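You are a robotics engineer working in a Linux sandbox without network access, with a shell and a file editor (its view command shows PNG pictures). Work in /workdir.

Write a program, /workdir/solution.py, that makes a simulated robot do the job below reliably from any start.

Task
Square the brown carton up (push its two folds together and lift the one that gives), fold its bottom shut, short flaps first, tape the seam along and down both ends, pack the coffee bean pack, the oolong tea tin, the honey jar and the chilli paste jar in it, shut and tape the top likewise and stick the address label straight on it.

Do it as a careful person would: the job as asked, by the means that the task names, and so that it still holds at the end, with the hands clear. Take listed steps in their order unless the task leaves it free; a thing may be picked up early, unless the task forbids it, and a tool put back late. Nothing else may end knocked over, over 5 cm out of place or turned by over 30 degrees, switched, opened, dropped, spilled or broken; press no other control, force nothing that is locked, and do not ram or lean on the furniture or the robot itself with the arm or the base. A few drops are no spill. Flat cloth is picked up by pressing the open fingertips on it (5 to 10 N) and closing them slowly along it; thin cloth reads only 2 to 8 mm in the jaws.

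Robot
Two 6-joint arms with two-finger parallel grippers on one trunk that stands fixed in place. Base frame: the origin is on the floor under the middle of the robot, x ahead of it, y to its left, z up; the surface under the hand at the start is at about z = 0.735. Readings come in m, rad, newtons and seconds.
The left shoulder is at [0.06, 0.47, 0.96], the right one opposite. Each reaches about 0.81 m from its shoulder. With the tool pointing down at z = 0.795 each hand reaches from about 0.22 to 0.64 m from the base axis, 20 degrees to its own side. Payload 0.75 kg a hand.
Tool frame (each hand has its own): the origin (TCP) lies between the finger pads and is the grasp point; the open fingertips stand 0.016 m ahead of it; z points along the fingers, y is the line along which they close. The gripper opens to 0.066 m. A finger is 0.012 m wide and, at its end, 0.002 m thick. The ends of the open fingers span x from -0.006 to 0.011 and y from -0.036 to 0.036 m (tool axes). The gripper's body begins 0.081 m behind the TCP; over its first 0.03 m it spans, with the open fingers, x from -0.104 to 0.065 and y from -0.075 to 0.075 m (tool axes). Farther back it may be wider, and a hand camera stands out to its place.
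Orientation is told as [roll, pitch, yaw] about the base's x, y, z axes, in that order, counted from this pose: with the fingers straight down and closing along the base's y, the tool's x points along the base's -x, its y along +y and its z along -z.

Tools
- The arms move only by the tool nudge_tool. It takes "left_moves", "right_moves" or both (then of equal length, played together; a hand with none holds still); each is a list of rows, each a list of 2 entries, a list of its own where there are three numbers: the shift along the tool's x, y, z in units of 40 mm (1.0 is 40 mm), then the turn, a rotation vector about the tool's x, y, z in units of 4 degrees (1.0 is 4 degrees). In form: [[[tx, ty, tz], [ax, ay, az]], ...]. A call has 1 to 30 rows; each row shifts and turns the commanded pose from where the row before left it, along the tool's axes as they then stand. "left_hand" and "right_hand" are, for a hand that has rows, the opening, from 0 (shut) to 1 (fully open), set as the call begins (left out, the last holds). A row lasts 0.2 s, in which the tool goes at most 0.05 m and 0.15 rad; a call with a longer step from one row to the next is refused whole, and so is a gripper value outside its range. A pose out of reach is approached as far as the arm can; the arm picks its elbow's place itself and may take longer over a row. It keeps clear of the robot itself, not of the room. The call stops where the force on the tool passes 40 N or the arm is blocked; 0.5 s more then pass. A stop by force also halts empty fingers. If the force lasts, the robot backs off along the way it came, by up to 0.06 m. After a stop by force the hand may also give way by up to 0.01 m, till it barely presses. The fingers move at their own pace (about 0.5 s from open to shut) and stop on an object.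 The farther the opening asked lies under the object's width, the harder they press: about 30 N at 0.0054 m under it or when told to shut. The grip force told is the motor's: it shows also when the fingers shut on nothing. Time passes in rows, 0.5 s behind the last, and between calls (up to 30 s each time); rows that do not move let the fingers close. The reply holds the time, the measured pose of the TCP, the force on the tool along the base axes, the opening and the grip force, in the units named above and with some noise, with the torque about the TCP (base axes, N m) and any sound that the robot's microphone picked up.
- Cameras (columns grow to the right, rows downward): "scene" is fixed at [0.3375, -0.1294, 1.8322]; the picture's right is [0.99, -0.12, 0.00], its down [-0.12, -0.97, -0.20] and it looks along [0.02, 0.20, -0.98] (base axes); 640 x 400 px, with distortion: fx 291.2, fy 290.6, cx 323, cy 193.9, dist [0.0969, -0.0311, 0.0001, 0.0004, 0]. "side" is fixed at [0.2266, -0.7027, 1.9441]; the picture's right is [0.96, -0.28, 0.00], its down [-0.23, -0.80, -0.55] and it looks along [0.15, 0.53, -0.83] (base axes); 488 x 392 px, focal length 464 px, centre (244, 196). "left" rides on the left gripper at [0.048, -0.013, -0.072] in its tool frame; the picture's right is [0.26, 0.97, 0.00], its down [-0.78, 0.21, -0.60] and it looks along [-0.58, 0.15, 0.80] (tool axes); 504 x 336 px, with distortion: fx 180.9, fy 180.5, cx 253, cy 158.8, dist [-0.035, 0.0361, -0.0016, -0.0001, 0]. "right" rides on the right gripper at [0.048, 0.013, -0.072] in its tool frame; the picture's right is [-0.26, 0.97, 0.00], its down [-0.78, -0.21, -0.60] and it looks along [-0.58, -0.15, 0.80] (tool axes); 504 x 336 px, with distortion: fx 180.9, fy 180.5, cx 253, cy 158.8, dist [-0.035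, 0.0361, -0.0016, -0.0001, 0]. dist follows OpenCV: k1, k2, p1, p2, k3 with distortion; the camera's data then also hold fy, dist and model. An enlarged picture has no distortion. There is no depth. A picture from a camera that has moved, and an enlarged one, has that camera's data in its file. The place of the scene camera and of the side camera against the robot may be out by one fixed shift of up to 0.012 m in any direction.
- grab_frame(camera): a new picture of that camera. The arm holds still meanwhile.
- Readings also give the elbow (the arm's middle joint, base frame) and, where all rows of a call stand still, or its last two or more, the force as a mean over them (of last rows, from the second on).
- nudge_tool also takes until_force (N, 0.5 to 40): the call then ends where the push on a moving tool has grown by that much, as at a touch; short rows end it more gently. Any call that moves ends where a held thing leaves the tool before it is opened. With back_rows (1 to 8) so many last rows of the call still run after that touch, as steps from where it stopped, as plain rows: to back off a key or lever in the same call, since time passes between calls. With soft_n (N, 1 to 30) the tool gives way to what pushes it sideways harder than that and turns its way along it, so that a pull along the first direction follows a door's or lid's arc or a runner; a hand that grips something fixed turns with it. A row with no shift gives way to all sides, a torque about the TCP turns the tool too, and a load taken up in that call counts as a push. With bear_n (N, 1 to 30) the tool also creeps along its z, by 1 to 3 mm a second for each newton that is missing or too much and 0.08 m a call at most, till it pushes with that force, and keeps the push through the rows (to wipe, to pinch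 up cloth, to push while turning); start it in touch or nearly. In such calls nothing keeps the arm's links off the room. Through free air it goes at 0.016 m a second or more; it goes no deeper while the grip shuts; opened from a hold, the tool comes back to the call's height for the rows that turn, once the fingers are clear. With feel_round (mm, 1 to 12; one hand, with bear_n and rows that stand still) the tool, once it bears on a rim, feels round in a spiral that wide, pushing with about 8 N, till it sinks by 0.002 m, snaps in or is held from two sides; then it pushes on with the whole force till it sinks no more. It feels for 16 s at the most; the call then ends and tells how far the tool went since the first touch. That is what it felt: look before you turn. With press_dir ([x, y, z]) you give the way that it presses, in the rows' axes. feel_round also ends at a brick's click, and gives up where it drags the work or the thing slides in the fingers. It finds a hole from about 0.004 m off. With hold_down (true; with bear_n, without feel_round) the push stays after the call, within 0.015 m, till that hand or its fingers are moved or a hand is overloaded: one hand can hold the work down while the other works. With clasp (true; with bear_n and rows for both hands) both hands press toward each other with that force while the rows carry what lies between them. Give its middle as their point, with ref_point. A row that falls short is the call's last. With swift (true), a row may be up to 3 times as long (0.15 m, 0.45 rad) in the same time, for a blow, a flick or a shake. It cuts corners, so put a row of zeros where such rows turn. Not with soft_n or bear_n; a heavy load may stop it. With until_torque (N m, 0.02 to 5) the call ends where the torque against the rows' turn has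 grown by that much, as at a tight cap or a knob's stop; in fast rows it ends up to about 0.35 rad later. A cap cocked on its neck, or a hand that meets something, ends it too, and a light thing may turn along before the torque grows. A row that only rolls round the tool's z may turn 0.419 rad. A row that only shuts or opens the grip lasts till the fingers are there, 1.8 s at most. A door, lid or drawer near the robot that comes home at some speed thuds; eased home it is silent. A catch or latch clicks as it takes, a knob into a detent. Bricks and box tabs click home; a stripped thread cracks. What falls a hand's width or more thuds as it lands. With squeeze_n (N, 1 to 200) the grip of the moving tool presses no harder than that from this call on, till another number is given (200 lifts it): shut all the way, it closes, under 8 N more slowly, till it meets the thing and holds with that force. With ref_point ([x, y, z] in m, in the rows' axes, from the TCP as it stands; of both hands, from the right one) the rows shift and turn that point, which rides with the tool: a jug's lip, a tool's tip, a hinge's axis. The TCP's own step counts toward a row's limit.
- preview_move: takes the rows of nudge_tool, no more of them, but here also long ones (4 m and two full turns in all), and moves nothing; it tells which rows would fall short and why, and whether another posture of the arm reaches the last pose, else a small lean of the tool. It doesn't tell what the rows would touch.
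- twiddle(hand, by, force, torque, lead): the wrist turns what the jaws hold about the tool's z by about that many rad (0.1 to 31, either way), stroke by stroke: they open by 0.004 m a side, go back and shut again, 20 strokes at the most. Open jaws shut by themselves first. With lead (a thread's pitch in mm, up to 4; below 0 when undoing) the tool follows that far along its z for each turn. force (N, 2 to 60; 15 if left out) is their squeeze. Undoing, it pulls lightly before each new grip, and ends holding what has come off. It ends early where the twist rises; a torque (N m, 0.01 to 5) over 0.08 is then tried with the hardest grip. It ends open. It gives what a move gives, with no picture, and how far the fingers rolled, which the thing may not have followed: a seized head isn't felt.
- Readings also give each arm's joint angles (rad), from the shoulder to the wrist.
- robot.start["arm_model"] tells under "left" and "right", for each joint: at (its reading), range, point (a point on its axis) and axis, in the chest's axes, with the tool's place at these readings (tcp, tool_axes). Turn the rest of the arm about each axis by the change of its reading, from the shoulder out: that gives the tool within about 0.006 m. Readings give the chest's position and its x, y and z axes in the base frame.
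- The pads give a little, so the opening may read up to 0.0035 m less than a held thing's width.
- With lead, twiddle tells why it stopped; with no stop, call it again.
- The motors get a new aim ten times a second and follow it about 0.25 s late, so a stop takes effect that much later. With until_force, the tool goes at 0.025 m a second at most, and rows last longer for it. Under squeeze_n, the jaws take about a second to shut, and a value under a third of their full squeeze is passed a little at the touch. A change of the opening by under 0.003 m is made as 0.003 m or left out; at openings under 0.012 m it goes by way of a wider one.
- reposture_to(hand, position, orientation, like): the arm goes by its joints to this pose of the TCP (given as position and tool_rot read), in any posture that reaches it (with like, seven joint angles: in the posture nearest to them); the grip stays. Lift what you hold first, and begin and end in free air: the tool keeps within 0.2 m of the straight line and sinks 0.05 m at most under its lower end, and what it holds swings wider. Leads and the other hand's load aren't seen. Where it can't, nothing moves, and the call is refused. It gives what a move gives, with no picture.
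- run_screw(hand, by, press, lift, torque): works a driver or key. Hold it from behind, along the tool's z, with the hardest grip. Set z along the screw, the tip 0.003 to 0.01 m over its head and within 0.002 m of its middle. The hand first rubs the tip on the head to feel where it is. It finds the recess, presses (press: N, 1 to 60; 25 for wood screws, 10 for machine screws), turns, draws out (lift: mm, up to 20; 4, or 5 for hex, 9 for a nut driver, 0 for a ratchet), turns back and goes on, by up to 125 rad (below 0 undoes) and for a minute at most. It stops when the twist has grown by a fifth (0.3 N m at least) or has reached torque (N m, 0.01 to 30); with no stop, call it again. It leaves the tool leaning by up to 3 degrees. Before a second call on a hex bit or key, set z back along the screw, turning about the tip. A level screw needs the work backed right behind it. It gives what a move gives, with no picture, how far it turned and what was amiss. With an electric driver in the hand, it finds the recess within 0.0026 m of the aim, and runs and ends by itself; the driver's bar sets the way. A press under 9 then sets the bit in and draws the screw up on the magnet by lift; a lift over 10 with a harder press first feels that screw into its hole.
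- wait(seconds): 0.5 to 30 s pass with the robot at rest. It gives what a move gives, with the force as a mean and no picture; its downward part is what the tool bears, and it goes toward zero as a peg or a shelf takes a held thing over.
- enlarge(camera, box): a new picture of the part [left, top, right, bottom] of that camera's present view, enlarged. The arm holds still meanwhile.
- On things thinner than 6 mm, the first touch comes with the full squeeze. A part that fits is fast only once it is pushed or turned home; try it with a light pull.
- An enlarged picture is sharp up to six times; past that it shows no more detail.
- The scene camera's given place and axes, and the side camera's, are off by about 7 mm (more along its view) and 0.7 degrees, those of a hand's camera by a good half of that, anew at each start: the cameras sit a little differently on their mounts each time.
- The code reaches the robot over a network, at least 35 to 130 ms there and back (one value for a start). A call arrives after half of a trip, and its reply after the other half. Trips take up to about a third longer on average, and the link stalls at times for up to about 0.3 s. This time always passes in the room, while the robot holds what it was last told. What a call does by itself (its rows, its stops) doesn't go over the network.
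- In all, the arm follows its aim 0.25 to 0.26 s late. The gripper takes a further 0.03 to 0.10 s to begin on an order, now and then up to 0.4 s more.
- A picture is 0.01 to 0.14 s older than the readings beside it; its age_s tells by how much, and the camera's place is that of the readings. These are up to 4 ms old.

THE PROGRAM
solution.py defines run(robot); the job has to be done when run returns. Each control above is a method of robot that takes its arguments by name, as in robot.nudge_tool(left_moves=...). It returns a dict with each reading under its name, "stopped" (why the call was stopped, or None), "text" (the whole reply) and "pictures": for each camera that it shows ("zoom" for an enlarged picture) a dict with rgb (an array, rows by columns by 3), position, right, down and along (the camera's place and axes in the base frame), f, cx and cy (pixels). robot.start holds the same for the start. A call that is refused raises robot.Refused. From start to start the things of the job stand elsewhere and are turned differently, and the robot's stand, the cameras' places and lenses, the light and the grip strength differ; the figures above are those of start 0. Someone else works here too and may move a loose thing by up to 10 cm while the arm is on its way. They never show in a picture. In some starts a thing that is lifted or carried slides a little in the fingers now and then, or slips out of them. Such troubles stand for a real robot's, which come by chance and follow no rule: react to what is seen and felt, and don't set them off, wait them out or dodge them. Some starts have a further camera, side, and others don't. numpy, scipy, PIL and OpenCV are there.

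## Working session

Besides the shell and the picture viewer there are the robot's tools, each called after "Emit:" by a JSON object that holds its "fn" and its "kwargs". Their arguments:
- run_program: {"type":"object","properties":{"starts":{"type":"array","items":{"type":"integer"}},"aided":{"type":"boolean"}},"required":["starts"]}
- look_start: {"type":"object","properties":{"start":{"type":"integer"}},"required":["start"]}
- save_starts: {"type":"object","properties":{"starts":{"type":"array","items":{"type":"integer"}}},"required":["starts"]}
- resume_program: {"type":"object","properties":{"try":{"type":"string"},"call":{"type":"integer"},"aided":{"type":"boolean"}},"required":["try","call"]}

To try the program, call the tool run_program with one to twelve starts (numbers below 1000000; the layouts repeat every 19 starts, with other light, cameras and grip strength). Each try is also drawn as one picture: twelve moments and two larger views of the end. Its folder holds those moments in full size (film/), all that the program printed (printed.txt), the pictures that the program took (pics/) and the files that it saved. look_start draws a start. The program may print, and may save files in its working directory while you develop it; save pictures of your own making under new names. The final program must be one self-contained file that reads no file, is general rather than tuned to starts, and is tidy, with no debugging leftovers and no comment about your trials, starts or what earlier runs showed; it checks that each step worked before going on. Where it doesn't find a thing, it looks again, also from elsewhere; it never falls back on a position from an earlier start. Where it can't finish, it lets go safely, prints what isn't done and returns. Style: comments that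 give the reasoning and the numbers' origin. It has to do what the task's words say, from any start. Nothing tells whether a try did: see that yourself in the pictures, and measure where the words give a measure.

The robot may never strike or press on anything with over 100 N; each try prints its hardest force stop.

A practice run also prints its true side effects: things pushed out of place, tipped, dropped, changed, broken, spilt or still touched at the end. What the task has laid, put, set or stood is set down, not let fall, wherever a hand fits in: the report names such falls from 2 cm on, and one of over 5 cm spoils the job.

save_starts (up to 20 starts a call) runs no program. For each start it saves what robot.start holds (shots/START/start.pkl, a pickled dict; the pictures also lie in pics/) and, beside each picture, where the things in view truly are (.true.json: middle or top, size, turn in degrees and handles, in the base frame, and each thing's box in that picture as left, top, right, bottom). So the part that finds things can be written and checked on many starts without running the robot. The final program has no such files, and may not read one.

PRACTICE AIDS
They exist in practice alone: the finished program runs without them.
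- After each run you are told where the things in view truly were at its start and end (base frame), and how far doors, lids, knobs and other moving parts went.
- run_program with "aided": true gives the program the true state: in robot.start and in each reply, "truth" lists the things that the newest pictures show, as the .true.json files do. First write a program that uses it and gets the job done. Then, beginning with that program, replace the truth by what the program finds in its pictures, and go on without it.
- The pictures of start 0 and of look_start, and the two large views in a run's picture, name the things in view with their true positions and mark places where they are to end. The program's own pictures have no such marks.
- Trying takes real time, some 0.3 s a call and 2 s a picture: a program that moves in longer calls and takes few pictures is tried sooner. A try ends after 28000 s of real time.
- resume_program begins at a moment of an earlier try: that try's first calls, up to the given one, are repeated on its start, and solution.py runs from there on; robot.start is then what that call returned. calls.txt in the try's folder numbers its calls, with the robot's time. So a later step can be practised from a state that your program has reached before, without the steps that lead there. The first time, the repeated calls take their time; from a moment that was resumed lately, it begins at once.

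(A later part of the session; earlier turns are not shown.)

```bash
cd /workdir && cat src/a_math.py src/b_rig.py
```

```text
import cv2
import numpy as np
from scipy.optimize import least_squares
from scipy.spatial.transform import Rotation

# ------------------------------------------------------------------ geometry
# A pose is a pair (position, rotation matrix); the matrix's columns are the frame's axes in the base frame.

X, Y, Z = np.eye(3)
DEG = np.pi / 180
TABLE = 0.735                       # height of the table top, as the task gives it
DOWN = np.diag([-1.0, 1.0, -1.0])   # the tool's axes at roll = pitch = yaw = 0


class Trouble(Exception):
    """A step cannot go on; the text says why."""


def vec(*values):
    return np.array(values, float)


def norm(v):
    return float(np.linalg.norm(v))


def unit(v):
    return np.asarray(v, float) / norm(v)


def rot_x(a):
    c, s = np.cos(a), np.sin(a)
    return np.array([[1, 0, 0], [0, c, -s], [0, s, c]])


def rot_y(a):
    c, s = np.cos(a), np.sin(a)
    return np.array([[c, 0, s], [0, 1, 0], [-s, 0, c]])


def rot_z(a):
    c, s = np.cos(a), np.sin(a)
    return np.array([[c, -s, 0], [s, c, 0], [0, 0, 1]])


def rot(v):
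    """Rotation matrix of a rotation vector."""
    return cv2.Rodrigues(np.asarray(v, float))[0]


def rotvec(m):
    return Rotation.from_matrix(m).as_rotvec()


def wrap(a, period=2 * np.pi):
    return (a + period / 2) % period - period / 2


def heading(v):
    return float(np.arctan2(v[1], v[0]))


def axes_zy(z, y):
    """Tool axes with the fingers along z and closing as nearly along y as that allows."""
    z = unit(z)
    y = unit(y - z * (y @ z))
    return np.c_[np.cross(y, z), y, z]


def axes_zx(z, x):
    """Tool axes with the fingers along z and the camera's side as nearly toward x as that allows."""
    return axes_zy(z, np.cross(z, x))


def compose(a, b):
    return a[0] + a[1] @ b[0], a[1] @ b[1]


def place(pose, point):
    """Where a point that is given in a pose's frame lies."""
    return pose[0] + pose[1] @ point


def posed(axes, point, at):
    """The pose with these axes that has its own `point` at the place `at`."""
    return at - axes @ point, axes


def invert(a):
    return -a[1].T @ a[0], a[1].T


def between(a, b, t):
    return a[0] + (b[0] - a[0]) * t, a[1] @ rot(rotvec(a[1].T @ b[1]) * t)


def shifted(pose, d):
    return pose[0] + d, pose[1]


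# ---------------------------------------------------------------- kinematics
# Link lengths, shoulder places and joint ranges are those of robot.start["arm_model"]. Its third joint is fixed and
# left out, and the left arm's yaw and roll joints count the other way round.

HANDS = ("left", "right")
SIGN = {"left": -1, "right": 1}
SHOULDER = {"left": vec(0.06, 0.47, 0.96), "right": vec(0.06, -0.47, 0.96)}
UPPER_ARM, UPPER_ARM_CRANK = np.hypot(0.3, 0.06), np.arctan2(0.06, 0.3)
FOREARM, WRIST_TO_TCP = 0.3, 0.2
JOINT_LOW = vec(-3.054, -1.815, 0.035, -3.054, -1.832, -3.054)
JOINT_HIGH = vec(3.054, 1.221, 3.106, 3.054, 2.199, 3.054)
FLANGE = np.array([[0, 0, 1.0], [0, 1, 0], [-1, 0, 0]])
TIP = 0.016                         # the fingertips stand this far ahead of the TCP


def other_hand(hand):
    return "right" if hand == "left" else "left"


def links(hand, q):
    """Elbow, wrist centre and tool pose at the joint angles q."""
    s = SIGN[hand]
    base = rot_z(s * q[0])
    elbow = SHOULDER[hand] + base @ vec(np.sin(q[1] + UPPER_ARM_CRANK), 0, np.cos(q[1] + UPPER_ARM_CRANK)) * UPPER_ARM
    fore = base @ rot_y(q[1] + q[2] - np.pi / 2)
    wrist = elbow + fore[:, 0] * FOREARM
    tool = fore @ rot_x(s * q[3]) @ rot_y(q[4]) @ rot_x(s * q[5]) @ FLANGE
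    return elbow, wrist, (wrist + tool[:, 2] * WRIST_TO_TCP, tool)


def forward(hand, q):
    return links(hand, q)[2]


def postures(hand, pose):
    """The two elbow-up sets of joint angles that give the pose (wrist bent either way); none if out of reach."""
    s = SIGN[hand]
    w = pose[0] - pose[1][:, 2] * WRIST_TO_TCP - SHOULDER[hand]
    d = norm(w)
    if not 0.05 < d < UPPER_ARM + FOREARM - 1e-4:
        return []
    yaw = heading(w)
    lift = np.arctan2(np.hypot(w[0], w[1]), w[2]) - np.arccos((UPPER_ARM**2 + d * d - FOREARM**2) / (2 * UPPER_ARM * d))
    bend = np.pi - np.arccos((UPPER_ARM**2 + FOREARM**2 - d * d) / (2 * UPPER_ARM * FOREARM))
    m = (rot_z(yaw) @ rot_y(lift + bend - np.pi / 2)).T @ pose[1] @ FLANGE.T
    return [vec(s * yaw, lift - UPPER_ARM_CRANK, bend + UPPER_ARM_CRANK, s * np.arctan2(k * m[1, 0], -k * m[2, 0]),
                k * np.arccos(np.clip(m[0, 0], -1, 1)), s * np.arctan2(k * m[0, 1], k * m[0, 2])) for k in (1, -1)]


def slack(q):
    """How far (rad) a posture is from the joints' ends, the stretched elbow and the straight (singular) wrist."""
    return float(min((q - JOINT_LOW).min(), (JOINT_HIGH - q).min(), q[2] - 0.36, abs(q[4]) - 0.1))


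# -------------------------------------------------------------------- motion

# The soft joints come to rest short of their command: by their friction, against the way they last moved, and by
# their sag. Both are added to the command beforehand. The figures are command minus reading in free moves; at the
# shoulder they grow with the lever (m) on which the arm's weight hangs.
FRICTION = vec(0.15, 0.5, 0.4, 0.1, 0.2, 0.1) * DEG
SAG = vec(0, 0, 0.2, 0, 0, 0) * DEG
FRICTION_PER_LEVER = vec(0, 1.4, 0, 0, 0, 0) * DEG
SAG_PER_LEVER = vec(0, 2.2, 0, 0, 0, 0) * DEG
MAX_OPENING = 0.066


# For planning, a hand is a set of balls [x, y, z, radius] in tool axes, after the task's figures and the hand cameras'
# pictures: one finger (counted from its pad), then the rail, the two camera housings, the motor and the wrist.
FINGER_BALLS = np.array([[0, 0.002, 0.012, 0.005], [0, 0.004, 0, 0.008], [0, 0.009, -0.02, 0.014],
                         [0, 0.014, -0.045, 0.02], [0, 0.016, -0.065, 0.022]])
HAND_BALLS = np.array([[0, y, -0.088, 0.026] for y in (-0.054, -0.018, 0.018, 0.054)] + [
    [0.05, 0, -0.08, 0.022], [-0.045, 0, -0.115, 0.025], [-0.082, 0, -0.125, 0.032],
    [0, 0, -0.125, 0.04], [0, 0, -0.165, 0.036], [0, 0, -0.2, 0.04]])
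NO_BALLS = np.zeros((0, 4))


def balls_at(pose, balls):
    return np.c_[pose[0] + balls[:, :3] @ pose[1].T, balls[:, 3]]


def ball_gap(a, b):
    return float((np.linalg.norm(a[:, None, :3] - b[None, :, :3], axis=2) - a[:, None, 3] - b[None, :, 3]).min())


class Room:
    """The things to keep clear of, as boxes (pose, half sizes) by name."""

    def __init__(self):
        self.boxes = {}
        self.put("table", vec(0.6, 0, TABLE - 0.2), np.eye(3), vec(0.8, 1.5, 0.2))
        self.put("platform", vec(-0.08, 0, 0.8), np.eye(3), vec(0.25, 0.7, 0.08))       # the plate that bears the arms
        self.put("mast", vec(-0.2, 0, 1.2), np.eye(3), vec(0.1, 0.2, 0.5))

    def put(self, name, centre, axes, half):
        self.boxes[name] = centre, axes, half

    def gaps(self, balls, skip=()):
        """For balls of any array shape: the distance of each from the nearest box."""
        out = np.inf
        for name, (centre, axes, half) in self.boxes.items():
            if name not in skip:
                d = np.abs((balls[..., :3] - centre) @ axes) - half
                out = np.minimum(out, np.linalg.norm(np.maximum(d, 0), axis=-1) + np.minimum(d.max(-1), 0))
        return out - balls[..., 3]


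class Arm:
    """What is known of one arm. True joint angles are the readings plus `offset`."""

    def __init__(self, hand, reading):
        self.hand = hand
        self.offset = np.zeros(6)
        self.mount = np.zeros(6)        # shift and turn of the hand camera on its mount, in tool axes
        self.trim = np.zeros((6, 2))    # for each joint: the bias and the friction that it shows beyond the figures
        self.doubt = np.tile(np.diag([0.4 * DEG, 0.15 * DEG]) ** 2, (6, 1, 1))     # and their covariance
        self.load = NO_BALLS            # what the hand carries
        self.restart(reading)

    def restart(self, reading):
        """At the start and after a stop the robot's commanded pose is the measured one."""
        self.goal = reading             # the joint readings that are aimed at
        self.command = forward(self.hand, reading)      # copy of the robot's commanded pose, from which its rows count
        self.way = np.zeros(6)          # -1..1 for each joint: the side of its friction that it leans on
        self.doubt[:, 0, 0] += (0.3 * DEG) ** 2

    def aim(self, q):
        """Makes q the goal and returns the pose to command for it."""
        self.way = np.clip(self.way + np.clip((q - self.goal) / (0.06 * DEG), -1, 1), -1, 1)
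        self.doubt[:, 0, 0] += (0.07 * DEG) ** 2 * np.abs(q - self.goal).max() / DEG / 3
        self.goal = q
        elbow, wrist, (tcp, _) = links(self.hand, q)
        lever = (0.5 * elbow + 0.5 * wrist + 0.25 * tcp - 1.25 * SHOULDER[self.hand]) @ rot_z(SIGN[self.hand] * q[0])[:, 0]
        friction = FRICTION + FRICTION_PER_LEVER * lever + self.trim[:, 1]
        return forward(self.hand, q + friction * self.way - SAG - SAG_PER_LEVER * lever + self.trim[:, 0])

    def learn(self, reading, before):
        """A Kalman step on the trim, from the joints that were sliding in a free move or fell short of their goal."""
        for j, miss in enumerate(np.clip(self.goal - reading, -1.5 * DEG, 1.5 * DEG)):
            way = self.way[j]
            if abs(way) == 1 and (miss * way > 0 or (reading[j] - before[j]) * way > 0.2 * DEG):
                seen = self.doubt[j] @ vec(1, way)
                gain = seen / (seen @ vec(1, way) + (0.12 * DEG) ** 2)
                self.trim[j] += gain * miss
                self.doubt[j] += np.diag([(0.08 * DEG) ** 2, 0]) - np.outer(gain, seen)

    def solve(self, pose, near):
        """Joint readings for a true pose, in the posture nearest to `near`; None if there is none."""
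        found = [q - self.offset for q in postures(self.hand, pose)]
        return min(found, key=lambda q: np.abs(q - near).sum()) if found else None

    def track(self, poses, start):
        """Joint readings along closely spaced poses; None where the arm cannot follow them without a jump."""
        out = []
        for pose in poses:
            q = self.solve(pose, start)
            if q is None or slack(q) < 0.04 or np.abs(q - start).max() > 0.7:
                return None
            out.append(q)
            start = q
        return out

    def balls(self, q, opening):
        """Hand, load and forearm at the joint readings q."""
        elbow, wrist, tool = links(self.hand, q + self.offset)
        finger = FINGER_BALLS + vec(0, opening / 2, 0, 0)
        forearm = [[*(wrist + (elbow - wrist) * t), 0.04] for t in (0.2, 0.4, 0.6, 0.8, 1.0)]
        return np.r_[balls_at(tool, np.r_[finger, finger * vec(1, -1, 1, 1), HAND_BALLS, self.load]), forearm]


class Rig:
    """Moves both arms in true coordinates and keeps the newest readings."""

    def __init__(self, robot):
        self.robot = robot
        self.room = Room()
        self.reading = robot.start
        self.arms = {hand: Arm(hand, self.joints(hand)) for hand in HANDS}
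        self.before = {hand: self.joints(hand) for hand in HANDS}      # the joints before the last call

    def joints(self, hand):
        """The joint readings, made to agree with the TCP's position, which is read five times as finely."""
        q = np.delete(vec(*self.reading[hand + "_joint angles"]), 2)
        near = [p for p in postures(hand, (vec(*self.reading[hand + "_position"]), forward(hand, q)[1]))
                if np.abs(p - q).max() < 2 * DEG]
        return near[0] if near else q

    def pose(self, hand):
        """Where the tool truly is."""
        return forward(hand, self.joints(hand) + self.arms[hand].offset)

    def goal(self, hand):
        """Where the tool was last sent."""
        return forward(hand, self.arms[hand].goal + self.arms[hand].offset)

    def width(self, hand):
        return self.reading[hand + "_width"]

    def force(self, hand):
        return vec(*self.reading[hand + "_ft_force"])

    def send(self, commands, opening=None, **options):
        """Plays commanded poses as rows, 30 to a call. Returns False if the robot stopped or fell short."""
        count = len(next(iter(commands.values())))
        for first in range(0, count, 30):
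            call = dict(options)
            for hand, poses in commands.items():
                arm, rows = self.arms[hand], []
                for pose in poses[first:first + 30]:
                    shift, turn = compose(invert(arm.command), pose)
                    rows.append([(shift / 0.04).tolist(), (rotvec(turn) / (4 * DEG)).tolist()])
                    arm.command = pose
                call[hand + "_moves"] = rows
                if opening and hand in opening:
                    call[hand + "_hand"] = float(np.clip(opening[hand] / MAX_OPENING, 0, 1))
            self.before.update({hand: self.joints(hand) for hand in commands})
            self.reading = self.robot.nudge_tool(**call)
            log_move(self, commands)  # DEV
            if self.reading["stopped"] or "out of reach" in self.reading["text"]:
                for hand in commands:
                    self.arms[hand].restart(self.joints(hand))
                return False
        return True

    def follow(self, tracks, opening=None, **options):
        """Plays tracks of joint readings."""
        return self.send({hand: [self.arms[hand].aim(q) for q in track] for hand, track in tracks.items()},
                         opening, **options)

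    def sample(self, routes, step, turn, starts=None):
        """Cuts routes (lists of poses, equally long for both hands) into steps that the hands take together."""
        out = {hand: [starts[hand] if starts else self.goal(hand)] for hand in routes}
        for i in range(len(next(iter(routes.values())))):
            legs = {hand: (out[hand][-1], route[i]) for hand, route in routes.items()}
            n = int(np.ceil(max(max(norm(b[0] - a[0]) / step, norm(rotvec(a[1].T @ b[1])) / turn, 0.5)
                                for a, b in legs.values())))
            for hand, (a, b) in legs.items():
                out[hand] += [between(a, b, (k + 1) / n) for k in range(n)]
        return {hand: poses[1:] for hand, poses in out.items()}

    def plan(self, hand, route, step=0.03, turn=0.15):
        """The track of joint readings along a route, in the wrist posture that leaves the most slack; or None."""
        arm = self.arms[hand]
        poses = route[:1] + self.sample({hand: route[1:]}, step, turn, {hand: route[0]})[hand]
        tracks = [arm.track(poses, q - arm.offset) for q in postures(hand, route[0])]
        return max((t for t in tracks if t), key=lambda t: min(map(slack, t)), default=None)

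    def move(self, routes, step=0.025, turn=0.11, opening=None, **options):
        """Takes one or both tools in straight lines through the given poses; step and turn are per 0.2 s row."""
        routes = {hand: route if isinstance(route, list) else [route] for hand, route in routes.items()}
        tracks = {}
        for hand, poses in self.sample(routes, step, turn).items():
            tracks[hand] = self.arms[hand].track(poses, self.arms[hand].goal)
            if tracks[hand] is None:
                raise Trouble(f"the {hand} arm cannot reach along the way it needs")
        return self.follow(tracks, opening, **options)

    def settle(self, *hands, point=vec(0, 0, TIP), within=0.0015, rounds=4):
        """In free air: learns from what is left between goal and reading, and works it off at that point of the tool."""
        for left in range(rounds, -1, -1):
            tracks = {}
            for hand in hands:
                arm, q = self.arms[hand], self.joints(hand)
                arm.learn(q, self.before[hand])
                self.before[hand] = q
                if left and np.any(np.abs(place(self.pose(hand), point) - place(self.goal(hand), point)) > within):
                    miss = arm.goal - q
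                    arm.way = np.where(np.abs(miss) > 0.07 * DEG, np.sign(miss), 0.5 * arm.way)
                    tracks[hand] = [arm.goal] * 2
            if not tracks or not self.follow(tracks):
                return
            hands = tuple(tracks)

    def grip(self, opening, rows=3, **options):
        """Sets the openings (m) while the arms stand still."""
        return self.send({hand: [self.arms[hand].command] * rows for hand in opening}, opening, **options)

    def swing(self, hand, q):
        """Goes by the joints to the joint readings q; for large turns and changes of posture in free air."""
        arm = self.arms[hand]
        arm.way = np.sign(q - arm.goal)
        arm.command = arm.aim(q)
        self.before[hand] = self.joints(hand)
        self.reading = self.robot.reposture_to(
            hand=hand, position=arm.command[0].tolist(), like=np.insert(q, 2, 0.0).tolist(),
            orientation=Rotation.from_matrix(arm.command[1] @ DOWN).as_euler("xyz").tolist())
        log_move(self, [hand])  # DEV
        if self.reading["stopped"]:
            arm.restart(self.joints(hand))
            raise Trouble(f"the {hand} arm met something on its way")

    # ------------------------------------------------------------ planning

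    def gaps(self, hand, track, skip=(), opening=None):
        """For each posture of a track: how far the arm is from the room's things and, unless skipped, the other arm."""
        opening = self.width(hand) if opening is None else opening
        balls = np.array([self.arms[hand].balls(q, opening) for q in track])
        gaps = self.room.gaps(balls, skip).min(axis=1)
        other = other_hand(hand)
        if other not in skip:
            there = self.arms[other].balls(self.arms[other].goal, self.width(other))
            gaps = np.minimum(gaps, [ball_gap(b, there) for b in balls])
        return gaps

    def merit(self, hand, route, skip=(), opening=None):
        """(merit, track) of a route. 1 is 0.3 rad of slack and 15 mm of room or more; under 0 it does not work."""
        track = self.plan(hand, route)
        if track is None:
            return -9.0, None
        return min(min(map(slack, track)) / 0.3, self.gaps(hand, track, skip, opening).min() / 0.015, 1.0), track

    def choose(self, options, routes_of, what, skip=(), opening=None):
        """The first option whose routes ({hand: poses}) have full merit, else the best; with its routes and tracks."""
        best = 0.0, None
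        for option in options:
            routes, tracks, worst = routes_of(option), {}, 1.0
            for hand, route in routes.items():
                if worst > best[0]:
                    merit, tracks[hand] = self.merit(hand, route, tuple(skip) + tuple(routes), opening)
                    worst = min(worst, merit)
            if worst > best[0]:
                best = worst, (option, routes, tracks)
            if worst == 1.0:
                break
        log_choice(what, best)  # DEV
        if best[1] is None:
            raise Trouble(f"there is no room or reach to {what}")
        return best[1]

    def travel(self, hand, q, skip=()):
        """Takes a hand through free air to the joint readings q: straight if it can, else by the joints and round."""
        arm = self.arms[hand]
        start, end = self.goal(hand), forward(hand, q + arm.offset)
        ends = self.gaps(hand, [arm.goal, q], skip)

        def margin(track):
            # 30 mm of room are wanted, less near an end that has less itself.
            at = np.array([forward(hand, p + arm.offset)[0] for p in track])
            wanted = np.minimum(0.03, np.minimum(ends[0] + 0.3 * np.linalg.norm(at - start[0], axis=1),
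                                                 ends[1] + 0.3 * np.linalg.norm(at - end[0], axis=1)))
            return (self.gaps(hand, track, skip) - wanted).min()

        line = arm.track(self.sample({hand: [end]}, 0.035, 0.12)[hand], arm.goal)
        if line and np.abs(line[-1] - q).max() < 0.01 and min(map(slack, line)) > min(0.2, slack(q), slack(arm.goal)) - 0.02 \
                and margin(line) > -0.004:
            self.follow({hand: line})
            return
        best = -0.02, None
        for stops in self.detours(hand, q):
            legs = zip([arm.goal] + stops, stops)
            value = margin([p for a, b in legs for p in np.linspace(a, b, int(np.abs(b - a).max() / 0.07) + 2)])
            if value > best[0]:
                best = value, stops
            if value > -0.004:
                break
        if best[1] is None:
            raise Trouble(f"the {hand} arm finds no free way")
        for stop in best[1]:
            self.swing(hand, stop)

    def detours(self, hand, q):
        """Lists of stops that end at q, the short ones first: none, then over the start, over the end and over both."""
        arm = self.arms[hand]

        def over(p):
            pose = forward(hand, p + arm.offset)
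            home = unit((SHOULDER[hand] - pose[0]) * vec(1, 1, 0))
            found = [arm.solve(shifted(pose, Z * up + home * back), p)
                     for up, back in ((0.08, 0), (0.08, 0.08), (0.16, 0.05), (0.16, 0.15), (0.25, 0.15), (0.04, 0.2))]
            return [f for f in found if f is not None and slack(f) > 0.04]

        first, last = over(arm.goal), over(q)
        ways = [[q]] + [[p, q] for p in first + last] + [[a, b, q] for a in first for b in last]
        return sorted(ways, key=lambda way: len(way) + np.abs(np.diff([arm.goal] + way, axis=0))[:, :3].sum())

    def enter(self, options, routes_of, what, skip=(), opening=None):
        """Chooses among routes and takes the hands to their first poses; returns the option and its routes."""
        option, routes, tracks = self.choose(options, routes_of, what, skip, opening)
        if opening is not None and any(abs(self.width(hand) - opening) > 0.004 for hand in routes):
            self.grip({hand: opening for hand in routes}, rows=1)
        for hand, track in tracks.items():
            self.travel(hand, track[0])
        return option, routes
```

```bash
cd /workdir && cat x/devtools.py && echo ------- && cat e1.py && echo ------ && cat x/e_long1.py && echo ----- && cat x/e_short.py && echo ---- && cat x/e_t1.py && cat build.py L dry
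```

```text
# appended after the sources in dev builds
import pickle,json,os,time,sys
np.set_printoptions(precision=4,suppress=True,linewidth=190)
_LOG=None
QUIET=[False]
def P(*a):
    global _LOG
    if _LOG is None: _LOG=open('log.txt','a')
    print(*a,file=_LOG,flush=True)
def log_move(rig,hands):
    r=rig.reading
    extra=[l for l in r['text'].split('\n') if not l.startswith(('time','left_','right_','chest','left joints','right joints')) and l]
    if QUIET[0] and not extra: return
    for h in hands:
        (p,R),(gp,gR)=rig.pose(h),rig.goal(h)
        P(f"#{rig.robot.n} t={r['time']} {h[0]} {np.round(gp,3)} e{np.round((p-gp)*1000).astype(int)} r{np.round(rotvec(R@gR.T)/DEG,1)} F{rig.force(h)} w{r[h+'_width']} {r[h+'_finger_force']} q{np.round(rig.joints(h),2)}")
    if extra: P('   !!',extra)
FRAME=[.6,.0105,-.002]
def mine(t):
    t=dict(t); R=rot_z(FRAME[0]*DEG); f=lambda p:[round(float(v),4) for v in R@vec(*p)+vec(FRAME[1],FRAME[2],0)]
    for k in('centre','pivot','top'):
        if k in t: t[k]=f(t[k])
    if 'handles' in t: t['handles']=[f(p) for p in t['handles']]
    if 'yaw' in t: t['yaw']=round(t['yaw']+FRAME[0],1)
    return t
class Counted:
    def __init__(s,robot,n=0): s._r=robot; s.n=n; s.start=robot.start; s.Refused=robot.Refused; s.truth={}; s._t(robot.start)
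    def _t(s,r):
        if r.get('truth'): s.truth={t['name'].replace('brown carton ',''):mine(t) for t in r['truth']}
    def __getattr__(s,k):
        f=getattr(s._r,k)
        def g(**kw):
            s.n+=1; r=f(**kw); s._t(r); return r
        return g
def ck(rig,name,**extra):
    rb=rig.robot; rig.robot=None
    pickle.dump((rig,rb.n,extra),open(f'ck_{name}.pkl','wb')); rig.robot=rb; P('CK',name,rb.n)
def resume(robot,run,name):
    rig,n,extra=pickle.load(open(f'/workdir/runs/{run}/ck_{name}.pkl','rb'))
    rig.robot=Counted(robot,n); Fake.rig=rig; return rig,extra
_shot=[0]
def snap(rig,P0=None,half=.2,cam='scene',name='',show=True):
    if not hasattr(rig,'cam0'): rig.cam0={}
    if cam not in HANDS and cam not in rig.cam0:
        v=rig.robot.start['pictures'].get(cam) or rig.robot.grab_frame(camera=cam)['pictures'][cam]
        rig.cam0[cam]={a:(b if a!='rgb' else b.shape) for a,b in v.items()}
    if cam in HANDS: z=rig.robot.grab_frame(camera=cam)['pictures'][cam]
    else:
        p=rig.cam0[cam]; d=P0-p['position']; H,W=p['rgb'][:2]
        u,v=p['cx']+p['f']*(d@p['right'])/(d@p['along']),p['cy']+p['f']*(d@p['down'])/(d@p['along']); r=half*p['f']/(d@p['along']); rw=r*W/H
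        z=rig.robot.enlarge(camera=cam,box=[int(max(0,u-rw)),int(max(0,v-r)),int(min(W,u+rw)),int(min(H,v+r))])['pictures']['zoom']
    f=f's{_shot[0]:02d}_{name}'; _shot[0]+=1
    cv2.imwrite(f+'.png',z['rgb'][:,:,::-1]); json.dump({k:(v.tolist() if hasattr(v,'tolist') else v) for k,v in z.items() if k!='rgb'},open(f+'.json','w'))
    if show: angles(rig,f)
    return z
def angles(rig,tag=''):
    T=rig.robot.truth
    P('   ANG',tag,' '.join(f"{''.join(w[0] for w in n.split())}={t['now']:.0f}" for n,t in sorted(T.items()) if 'now' in t),[(t['centre'],t['yaw'],t['tilt']) for n,t in T.items() if n in('brown carton','red tape gun')])
def wall(rig):
    T=rig.robot.truth
    for n in ('left wall','right wall'):
        if n in T: return T[n]['now']
    return 180-T['back wall']['now'] if 'back wall' in T else None
def boxpose(rig):
    "true centre and axes (a along seam to the right wall, c front->back wall, b toward top flaps) from visible parts"
    T=rig.robot.truth
    loc={'brown carton':(0,0,-.0768),'back wall':(0,0,.0768),'left wall':(-.1118,0,0),'right wall':(.1118,0,0)}
    for e,s in(('bottom',-1),('top',1)):
        for n,p in(('front',(0,s*.051,-.0768)),('back',(0,s*.051,.0768)),('left',(-.1118,s*.046,0)),('right',(.1118,s*.046,0))): loc[f'{n} {e} flap']=p
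    A=np.array([loc[n] for n in loc if n in T]);B=np.array([T[n]['pivot' if 'flap' in n else 'centre'] for n in loc if n in T])
    if len(A)<3: return None
    R=Rotation.align_vectors(B-B.mean(0),A-A.mean(0))[0].as_matrix()
    return B.mean(0)-R@A.mean(0),R
def pb(rig,tag=''):
    b=boxpose(rig)
    if b: P('   BOX',tag,np.round(b[0],4),'a',np.round(b[1][:,0],3),'b',np.round(b[1][:,1],3))
def devrig(robot,start):
    rig=Rig(Counted(robot)); x=pickle.load(open(f'/workdir/x/off{start}.pkl','rb'))
    rig.arms['left'].offset,rig.arms['left'].mount,rig.arms['right'].offset,rig.arms['right'].mount=x[6:12],x[12:18],x[18:24],x[24:30]
    rig.scene_error=x[:6]
    return rig
class Fake:
    "kinematic stand-in for dry runs of experiments"
    Refused=type('Refused',(Exception,),{})
    def __init__(s,start):
        s.start=pickle.load(open(f'/workdir/shots/{start}/start.pkl','rb')); tr={}
        import glob
        for f in glob.glob(f'/workdir/shots/{start}/pics/*.true.json'):
            d=json.load(open(f))
            for t in (d if isinstance(d,list) else d.get('things',d)): tr[t['name']]=t
        s.start['truth']=list(tr.values()); s.r=dict(s.start); s.r['text']=''; s.r['stopped']=None; s.rig=None; s.rows=0
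    def _go(s,**kw):
        r=dict(s.r)
        for h in HANDS: r[h+'_joint angles']=np.insert(Fake.rig.arms[h].goal,2,0); r[h+'_position']=forward(h,Fake.rig.arms[h].goal)[0]
        s.rows+=max(len(kw.get('left_moves',[])),len(kw.get('right_moves',[])))
        for k in ('left_moves','right_moves'):
            for a,b in kw.get(k,[]):
                if norm(a)*.04>.05 or norm(b)*4*DEG>.15: print('ROW TOO LONG',k,a,b)
        return r
    nudge_tool=reposture_to=wait=_go
    def grab_frame(s,camera): return dict(pictures={camera:s.start['pictures'].get(camera,s.start['pictures']['scene'])})
    def enlarge(s,camera,box): return dict(pictures={'zoom':s.start['pictures']['scene']})
_init=Rig.__init__
def _init2(s,*a): _init(s,*a); Fake.rig=s
Rig.__init__=_init2
_track=Arm.track
def _track2(s,poses,start):
    out=_track(s,poses,start)
    if out is None and os.environ.get('DRY') and sys._getframe(1).f_code.co_name=='move':
        for i,p in enumerate(poses):
            q=s.solve(p,start)
            if q is None or slack(q)<.04 or np.abs(q-start).max()>.7: print('TRACK FAIL',s.hand,i,len(poses),p[0],'z',p[1][:,2],'q',q,'from',start); break
            start=q
    return out
Arm.track=_track2
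def log_choice(what,best): P('   CHOICE',what,round(best[0],2),best[1] and best[1][0])
def devroom(rig,start):
    "room from the true start state"
    import glob
    tr={}
    for f in glob.glob(f'/workdir/shots/{start}/pics/*.true.json'):
        d=json.load(open(f))
        for t in (d if isinstance(d,list) else d.get('things',d)): tr[t['name']]=mine(t)
    tr.update({n:t for n,t in rig.robot.truth.items() if 'size' in t})
    rig.room=Room()
    for n,t in tr.items():
        if 'size' in t and 'centre' in t and 'carton' not in n and 'address' not in n: rig.room.put(n,vec(*t['centre']),rot_z(t['yaw']*DEG),vec(*t['size'])/2)
    rig.room.put('card',vec(tr['label feeder']['centre'][0]+.3,0,.87),np.eye(3),vec(.1,.4,.135))
    for a in rig.arms.values():
        if not hasattr(a,'load'): a.load=NO_BALLS
    return tr
-------
import full
def run(robot):
    rig,ex=resume(robot,'038_start7','short'); QUIET[0]=True; tr=devroom(rig,7)
    E=vec(.450,.046,.861); L=E+Z*.051; W=.066
    rig.move({h:shifted(rig.goal(h),Z*.06+Y*.04*-SIGN[h]) for h in HANDS})
    rig.room.put('carton',E,np.eye(3),vec(.08,.115,.127))
    def A(s,el): return axes_zx(-s*Y*np.cos(el*DEG)-Z*np.sin(el*DEG),Z)
    def flap(hinge,out,a,r,n): return hinge+(Z*np.cos(a*DEG)-out*np.sin(a*DEG))*r+(Z*np.sin(a*DEG)+out*np.cos(a*DEG))*n
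    def short(s,a,r,x): return flap(L+Y*s*.11-Z*.005+X*x,s*Y,a,r,.006)
    def rolled(s,sx,el,rho):
        "axes, outer tip, inner tip; the finger on side sx is raised"
        R=A(s,el); k=np.sign(R[0,1])*sx
        R=max((R@rot_z(q*rho) for q in(1,-1)),key=lambda M:M[2,1]*k*np.sign(rho+1e-9))
        return R,vec(0,k*W/2,TIP),vec(0,-k*W/2,TIP)
    def sweep(s,sx,a,r,zi,el=42,n=.008,y=.035):
        O=flap(L+X*sx*.075,sx*X,a,r,n); rho=np.arcsin(np.clip((O[2]-L[2]-zi)/(W*np.cos(el*DEG)),-.9,.9))
        R,o,i=rolled(s,sx,el,rho); O[1]=L[1]+s*(.11-y)+(R@(o-i))[1]
        return posed(R,o,O)
    first=sweep(-1,-1,0,.024,-.006,n=.016); R,o,i=rolled(-1,-1,42,np.arcsin(.03/(W*np.cos(42*DEG)))); xi=place(first,i)[0]-L[0]
    def both(a,r): return {'left':posed(A(1,50),vec(0,0,TIP),short(1,a*1.25,r,.0768)),'right':posed(R,i,short(-1,a*1.12,r,xi))}
    def seq(*w): return {h:[both(*k)[h] for k in w] for h in HANDS}
    def show(t): angles(rig,t); P('      ',rig.force('left'),rig.force('right'),[np.round((rig.pose(h)[0]-rig.goal(h)[0])*1000) for h in HANDS])
    SW=((0,.024),(15,.025),(30,.028),(45,.036),(60,.05),(75,.056))
    near=[sweep(-1,-1,a,r,-.006 if a<50 else .002) for a,r in SW]+[sweep(-1,-1,88,.058,.008,n=.003)]
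    far=[sweep(1,1,a,r+.012*(a<50),.012) for a,r in SW]+[sweep(1,1,90,.045,.003,n=.003,el=45)]
    rig.enter([0],lambda o:{'left':seq((-20,.07),(90,.04))['left']+far,'right':seq((-20,.07),(90,.04))['right']+near},'fold',skip=('carton',),opening=W); rig.grip({'left':.025},rows=1); rig.settle(*HANDS)
    rig.move(seq((0,.06),(30,.05),(60,.045),(90,.038)),step=.008); rig.settle(*HANDS,within=.002,rounds=2); show(90)
    rig.grip({'left':0}); show('pinched')
    if not rig.move({'right':near[:3]},step=.005,turn=.06): return
    show(30)
    if rig.robot.truth['front bottom flap']['now']<15 and not os.environ.get('DRY'): return
    if not rig.move({'right':near[3:]},step=.005,turn=.06): return
    show('near'); snap(rig,E,cam='side')
    # shut the right hand over the near flap, pressing
    rig.move({'right':sweep(-1,-1,88,.058,.02,n=.003)},step=.005)
    q=rig.goal('right'); o=vec(0,np.sign(-q[1][0,1])*W/2,TIP); at=place(q,o)
    rig.move({'right':[posed(q[1],vec(0,0,TIP),at-X*.008)]},step=.012,opening={'right':0}); rig.move({'right':posed(A(-1,50),vec(0,0,TIP),at-X*.008-Z*.003)},step=.008); show('anchor')
    rig.grip({'left':.025}); rig.move({'left':posed(A(1,45),vec(0,0,TIP),short(1,75,.04,.0768))},step=.008); rig.grip({'left':W}); show('left open')
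    rig.move({'left':far[:3]},step=.006,turn=.08); show('far 30')
    rig.move({'left':far[3:]},step=.006,turn=.08); show('far'); snap(rig,E,cam='side')
    rig.move({'right':shifted(rig.goal('right'),Z*.04-Y*.08)}); show('right off'); snap(rig,E,cam='side')
    rig.room.put('carton',E-Z*.035,np.eye(3),vec(.08,.115,.092)); ck(rig,'shut',E=E); pb(rig)
------
import full
SIDES=(('left',-1),('right',1))
def run(robot):
    rig,ex=resume(robot,'038_start7','short'); QUIET[0]=True; devroom(rig,7)
    E=vec(.441,.043,.861); e1=-Y; O=E+Z*.046; L=E+Z*.051
    rig.move({h:shifted(rig.goal(h),Z*.06+Y*.04*-SIGN[h]) for h in HANDS})
    rig.room.put('carton',E,np.eye(3),vec(.08,.115,.127))
    W=.03
    def A(s,el): return axes_zx(-s*e1*np.cos(el*DEG)-Z*np.sin(el*DEG),Z)
    def push(s,a,r,el,x):
        hinge=O+e1*s*.11; u=Z*np.cos(a*DEG)-e1*s*np.sin(a*DEG); n=Z*np.sin(a*DEG)+e1*s*np.cos(a*DEG)
        return posed(A(s,el),vec(0,0,TIP),hinge+u*r+n*.006+X*x)
    def turn(p,a,sx=-1):
        H=L+X*sx*.075; R=rot_y(-sx*a*DEG); return H+R@(p[0]-H),R@p[1]
    XS={'left':.03,'right':-.0768}
    def both(*w): return {h:[push(s,*k,XS[h]) for k in w] for h,s in SIDES}
    def show(t): angles(rig,t); P('      ',rig.force('left'),rig.force('right'),[np.round((rig.pose(h)[0]-rig.goal(h)[0])*1000) for h in HANDS])
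    rig.enter([0],lambda o:both((-25,.06,35),(90,.05,35)),'fold',skip=('carton',),opening=W); rig.grip({'left':0},rows=1); rig.settle(*HANDS)
    rig.move(both((0,.055,35),(30,.05,35),(60,.05,35),(84,.05,35)),step=.008); rig.move({'left':push(-1,95,.05,35,.03)}); rig.settle(*HANDS); show(85)
    rig.grip({'right':0}); show('pinched'); p=rig.goal('right')
    for a in (15,30,45,60):
        ok=rig.move({'right':[turn(p,a-7),turn(p,a)]},step=.005,turn=.06); show(a)
        if not ok: return
    snap(rig,E,cam='side'); ck(rig,'near60')
    def lpush(sx,a,hand,r=.055,y=0,Ax=None,n0=.005):
        hinge=L+X*sx*.075+Y*y; u=Z*np.cos(a*DEG)-X*sx*np.sin(a*DEG); n=Z*np.sin(a*DEG)+X*sx*np.cos(a*DEG)
        return posed(Ax,vec(0,0,TIP),hinge+u*r+n*n0)
    AL=A(-1,65)
    rig.move({'left':[push(-1,85,.03,35,.03),shifted(push(-1,85,.0,45,.03),Z*.04),shifted(lpush(-1,40,'left',y=.05,Ax=AL),Z*.02+X*.03),lpush(-1,35,'left',y=.05,Ax=AL)]},step=.015); show('left over')
    rig.move({'left':lpush(-1,58,'left',y=.05,Ax=AL)},step=.005); show('left on')
    rig.grip({'right':.015}); q=turn(p,60); rig.move({'right':shifted(q,-Y*.07)},step=.012); show('right out')
    rig.move({'left':[lpush(-1,75,'left',y=.05,Ax=AL),lpush(-1,90,'left',r=.05,y=.05,Ax=AL,n0=-.001)]},step=.005); show('near shut'); snap(rig,E,cam='side'); ck(rig,'near')
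    AR=axes_zx(rot_z(75*DEG)@X*np.cos(35*DEG)-Z*np.sin(35*DEG),Z)
    rig.enter([0],lambda o:{'right':[lpush(1,a,'right',r=r,y=-.07,Ax=AR) for a,r in((-15,.11),(-15,.06),(45,.055),(90,.05))]},'far',skip=('carton',),opening=0); rig.settle('right')
    rig.move({'right':lpush(1,-15,'right',r=.06,y=-.07,Ax=AR)},step=.012); rig.settle('right')
    for a in(20,45,70,92):
        rig.move({'right':[lpush(1,a-12,'right',y=-.07,Ax=AR),lpush(1,a,'right',y=-.07,Ax=AR)]},step=.006); show(('far',a))
    snap(rig,E,cam='side'); pb(rig); ck(rig,'far')
-----
import full
SIDES=(('left',-1),('right',1))
def run(robot):
    rig,ex=resume(robot,'037_start7','there'); QUIET[0]=True; devroom(rig,7)
    E=vec(.439,.047,.862); e1=-Y
    rig.grip({h:.02 for h in HANDS}); rig.move({h:shifted(rig.goal(h),Z*.06) for h in HANDS})
    rig.room.put('carton',E,np.eye(3),vec(.08,.115,.127))
    def push(s,a,r=.055,al=60):
        hinge=E+e1*s*.11+Z*.046; u=Z*np.cos(a*DEG)-e1*s*np.sin(a*DEG); n=Z*np.sin(a*DEG)+e1*s*np.cos(a*DEG)
        z=-s*e1*np.cos(al*DEG)-Z*np.sin(al*DEG)
        return posed(axes_zx(z,-(s*e1-Z)),vec(0,0,TIP),hinge+u*r+n*.007)
    def both(*w): return {h:[push(s,*k) for k in w] for h,s in SIDES}
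    rig.enter([0],lambda o:both((-25,.06,45),(90,.055,55),(137,.04,78)),'fold',skip=('carton',),opening=0); rig.settle(*HANDS)
    def show(t): angles(rig,t); P('      ',rig.force('left'),rig.force('right'))
    rig.move(both((0,.055,45),(30,.055,45),(60,.055,50),(90,.055,55)),step=.008); show(90)
    rig.move(both((60,.055,50),(30,.055,45)),step=.008); snap(rig,E,cam='side')
    rig.move(both((60,.055,50),(90,.055,60),(110,.05,70)),step=.008); show(110)
    rig.move(both((125,.045,75)),step=.006); show(125); rig.move(both((137,.04,78)),step=.006); show(137); snap(rig,E,cam='side')
    rig.move(both((110,.05,70),(90,.055,60),(50,.06,50)),step=.008); snap(rig,E,cam='side'); pb(rig); ck(rig,'short')
----
import full
SIDES=(('left',-1),('right',1))
def pin(s,g,back=0,e=-1,c=.022,k=1):
    z=-e*Y*np.cos(g*DEG)-Z*np.sin(g*DEG)
    return vec(s*.1118,e*.097,c)-z*back,axes_zy(z,-k*X)
def run(robot):
    rig,ex=resume(robot,'027_start7','square'); devroom(rig,7)
    C=vec(.4035,.013,.8135); e1=rot_z(-89*DEG)@X; R0=np.c_[e1,np.cross(Z,e1),Z]
    rig.room.put('carton',C,R0,vec(.12,.127,.079))
    def box(a,at,R=R0): return at,rot(-R[:,0]*a*DEG)@R
    def route(g,back,*w,**k): return {h:[compose(b,pin(s,g,back,**k)) for b in w] for h,s in SIDES}
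    E=vec(.32,.013,.862)
    path=[box(*k) for k in((0,C),(0,C+Z*.04),(15,C+Z*.08),(30,C+Z*.1),(45,C+Z*.1-X*.02),(60,C+Z*.1-X*.045),(75,C+Z*.09-X*.065),(90,E+Z*.015))]
    rig.enter([0],lambda o:{h:route(27,.07,path[0])[h]+route(27,0,*path)[h] for h in HANDS},'pinch',skip=('carton','platform'),opening=.035); rig.settle(*HANDS); pb(rig,'entered')
    rig.move(route(27,0,path[0]),step=.012); rig.settle(*HANDS); rig.grip({h:0 for h in HANDS}); pb(rig,'pinched')
    rig.move(route(27,0,*path[1:]),step=.015,turn=.08); pb(rig,'air')
    if not os.environ.get('DRY') and boxpose(rig)[0][2]<.86: return
    rig.move(route(27,0,box(90,E)),step=.005); pb(rig,'down')
    rig.grip({h:.025 for h in HANDS}); rig.move(route(0,0,box(90,E),c=0)); rig.move(route(-20,0,box(90,E),c=0)); rig.settle(*HANDS); pb(rig,'regrip'); angles(rig)
    rig.grip({h:0 for h in HANDS})
    E2=vec(.45,.05,.862); R1=np.c_[-Y,X,Z]
    rig.move(route(-20,0,box(90,E+Z*.012),box(90,E2+Z*.012,R1),c=0),step=.015); rig.settle(*HANDS); rig.move(route(-20,0,box(90,E2,R1),c=0),step=.005)
    pb(rig,'there'); snap(rig,E2,cam='side')
    B=box(90,E2,R1); ck(rig,'there',B=B)
    # fold pinched short flaps outwards, to find the range
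    def fold(s,a,g=-20):
        H=vec(s*.11,-.046,0); R=rot_z(-s*a*DEG); p,A=pin(s,g,c=0)
        return compose(B,(H+R@(p-H),R@A))
    for a in (-30,-55): rig.move({h:[fold(s,a+20),fold(s,a+10),fold(s,a)] for h,s in SIDES},step=.008); angles(rig,a); P(rig.force('left'),rig.force('right'))
    rig.move({h:[fold(s,-45),fold(s,-35)] for h,s in SIDES},step=.008); rig.grip({h:.06 for h in HANDS}); angles(rig,'open'); snap(rig,E2,cam='side')
#!/usr/bin/env python3
"""build.py            -> final solution.py (no DEV lines)
   build.py exp.py     -> x/full.py (sources+devtools) and solution.py = experiment importing it"""
import sys,glob,re
src=''.join(open(f).read() for f in sorted(glob.glob('/workdir/src/*.py')))
open('/workdir/x/full.py','w').write(src+'\n'+open('/workdir/x/devtools.py').read())
if len(sys.argv)>1:
    if sys.argv[1]!='-': open('/workdir/solution.py','w').write("import sys; sys.path.insert(0,'/workdir/x')\nfrom full import *\n"+open(sys.argv[1]).read())
else:
    open('/workdir/solution.py','w').write(''.join(l for l in src.splitlines(True) if not l.rstrip().endswith('# DEV')))
#!/bin/bash
# L [cols] [width] : show log of the newest run and montage its snaps to v/m.png
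d=${D:-$(ls -d /workdir/runs/* | tail -1)}; echo $d; grep -E "${G:-.}" $d/log.txt | tail -${N:-60} | cut -c1-${C:-210}; tail -4 $d/printed.txt | cut -c1-300
rm -f /workdir/v/m.png; ls $d/s[0-9]*.png >/dev/null 2>&1 && python3 /workdir/mont.py /workdir/v/m.png ${1:-3} ${2:-480} $d/s[0-9]*.png
#!/bin/bash
# dry START : kinematic dry run of solution.py
mkdir -p /tmp/dry; cd /tmp/dry; rm -f *; DRY=1 python3 -c "
import runpy,sys; sys.path.insert(0,'/workdir/x'); import full
f=full.Fake($1); runpy.run_path('/workdir/solution.py')['run'](f); print('dry ok, rows',f.rows)" 2>&1 | tail -${2:-4}
```

```bash
cd /workdir && ls runs/049_start7 runs/049_start7/* | head -60; cat runs/049_start7/printed.txt | cut -c1-260 | tail -50
```

```text
runs/049_start7/calls.txt
runs/049_start7/film.png
runs/049_start7/log.txt
runs/049_start7/printed.txt
runs/049_start7/solution.py

runs/049_start7:
calls.txt
film
film.png
log.txt
pics
printed.txt
solution.py

runs/049_start7/film:
00_117s.png
01_117s.png
02_124s.png
03_124s.png
04_124s.png
05_124s.png
06_130s.png
07_130s.png
08_130s.png
09_130s.png
10_134s.png
11_134s.png

runs/049_start7/pics:
110_zoom.json
110_zoom.png
```

```bash
cd /workdir && cat runs/049_start7/log.txt | cut -c1-260; cat runs/049_start7/calls.txt | tail -30 | cut -c1-200; cat runs/047_start7/log.txt | cut -c1-260
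```

```text
   CHOICE fold 1.0 0
   ANG 90 bbf=-0 btf=1 bw=93 fbf=-1 lbf=108 ltf=0 lw=87 rbf=98 rw=87 [([0.375, 0.0458, 0.861], -88.4, 90)]
       [ 1.3 -0.9  5.1] [0.6 1.4 4.5] [array([0., 0., 1.]), array([0., 1., 2.])]
   ANG pinched bbf=-0 btf=1 bw=93 fbf=-1 lbf=104 ltf=0 lw=87 rbf=98 rw=87 [([0.375, 0.0458, 0.861], -88.4, 90)]
       [ 0.1 -0.1  9.9] [1.2 2.  4.2] [array([0., 0., 0.]), array([0., 1., 1.])]
   ANG 30 bbf=-0 btf=2 bw=93 fbf=5 lbf=104 ltf=0 lw=87 rbf=102 rw=87 [([0.378, 0.0459, 0.861], -88.4, 90)]
       [ 2.9 -3.2  5.5] [-7.3 -4.3  4.2] [array([2., 2., 0.]), array([-6.,  2., -1.])]
66 92.2 s nudge_tool
67 93.4 s nudge_tool
68 94.4 s nudge_tool
69 96.3 s reposture_to
70 97.4 s reposture_to
71 99.3 s reposture_to
72 100.4 s reposture_to
73 101.4 s nudge_tool
74 102.4 s nudge_tool
75 103.3 s nudge_tool
76 107.1 s nudge_tool
77 109.3 s nudge_tool
78 109.3 s enlarge
79 112.1 s nudge_tool
80 113.2 s nudge_tool
81 114.1 s nudge_tool
82 114.2 s enlarge
83 117.1 s nudge_tool
84 117.1 s enlarge
85 118.3 s nudge_tool
86 119.5 s nudge_tool
87 120.5 s reposture_to
88 121.6 s reposture_to
89 122.8 s reposture_to
90 123.8 s reposture_to
91 125.2 s nudge_tool
92 129.2 s nudge_tool
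93 130.3 s nudge_tool
94 131.8 s nudge_tool
95 133.5 s nudge_tool
   CHOICE fold 1.0 0
   ANG 90 bbf=0 btf=1 bw=93 fbf=-0 lbf=97 ltf=0 lw=87 rbf=83 rw=87 [([0.374, 0.0458, 0.861], -88.4, 90)]
       [ 1.3 -0.9  6.2] [ 1.1 -0.4  4.5] [array([ 0., -1.,  8.]), array([-0.,  2.,  5.])]
   ANG pinched bbf=0 btf=2 bw=93 fbf=-0 lbf=91 ltf=0 lw=87 rbf=84 rw=87 [([0.375, 0.0468, 0.861], -88.4, 90)]
       [-1.2  0.3  7.3] [ 1.1 -0.3  4.5] [array([ 0., -0.,  7.]), array([-0.,  2.,  4.])]
   ANG 30 bbf=0 btf=4 bw=93 fbf=6 lbf=91 ltf=0 lw=87 rbf=84 rw=87 [([0.381, 0.0479, 0.861], -87.4, 90)]
       [ 2.7 -0.1  5. ] [-8.4 -4.6  3.4] [array([5., 4., 7.]), array([-6.,  3.,  3.])]
   ANG near bbf=0 btf=9 bw=93 fbf=27 lbf=91 ltf=0 lw=87 rbf=79 rw=87 [([0.3941, 0.037, 0.861], -81.4, 90)]
       [ 7.  -0.6  4.1] [-12.    1.3  14.8] [array([9., 9., 6.]), array([-16.,  18.,  22.])]
   ANG s00_ bbf=0 btf=9 bw=93 fbf=27 lbf=91 ltf=0 lw=87 rbf=79 rw=87 [([0.3941, 0.037, 0.861], -81.4, 90)]
   ANG anchor bbf=-4 btf=4 bw=93 fbf=-6 lbf=91 ltf=0 lw=87 rbf=53 rw=87 [([0.4012, 0.0301, 0.861], -77.4, 90)]
       [9.5 0.1 5.6] [-12.7  -6.7  10.7] [array([11., 10.,  7.]), array([-10.,   9.,  15.])]
   ANG left open bbf=-11 btf=1 bw=93 fbf=-8 lbf=91 ltf=0 lw=87 rbf=53 rw=87 [([0.3921, 0.034, 0.861], -72.4, 88)]
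       [16.5  2.3 -8. ] [-14.6  -7.9  12.7] [array([ 19.,  24., -10.]), array([-17.,  13.,  15.])]
   ANG far 30 bbf=-39 btf=1 bw=93 fbf=-8 ftf=6 lbf=86 lw=87 rbf=53 rw=87 [([0.3781, 0.0399, 0.861], -70.4, 87)]
       [29.4  1.3 -6. ] [-22.7  -5.5  11.9] [array([37., 35., -6.]), array([-29.,  20.,  14.])]
   ANG far bbf=-24 btf=1 bw=93 fbf=-18 ftf=7 lbf=85 lw=87 rbf=54 rw=87 [([0.3661, 0.0357, 0.865], -59.4, 90)]
       [ 9.8 17.7  3.9] [-16.1  -6.4  11.4] [array([45., 49.,  7.]), array([-26.,  17.,  13.])]
   ANG s01_ bbf=-24 btf=1 bw=93 fbf=-18 ftf=7 lbf=85 lw=87 rbf=54 rw=87 [([0.3661, 0.0357, 0.865], -59.4, 90)]
   ANG right off bbf=-11 bw=85 fbf=-23 ftf=1 lbf=52 ltf=0 lw=95 rbf=54 rw=95 [([0.383, -0.0501, 0.889], -68.4, 98)]
       [ 7.3 -0.4 -0.1] [-2.3  4.  -1.4] [array([10.,  3.,  4.]), array([-13.,   9.,  -3.])]
   ANG s02_ bbf=-11 bw=85 fbf=-23 ftf=1 lbf=52 ltf=0 lw=95 rbf=54 rw=95 [([0.383, -0.0501, 0.889], -68.4, 98)]
CK shut 108
   BOX  [ 0.4511 -0.0159  0.8791] a [ 0.4   -0.915 -0.045] b [-0.14  -0.012 -0.99 ]
```

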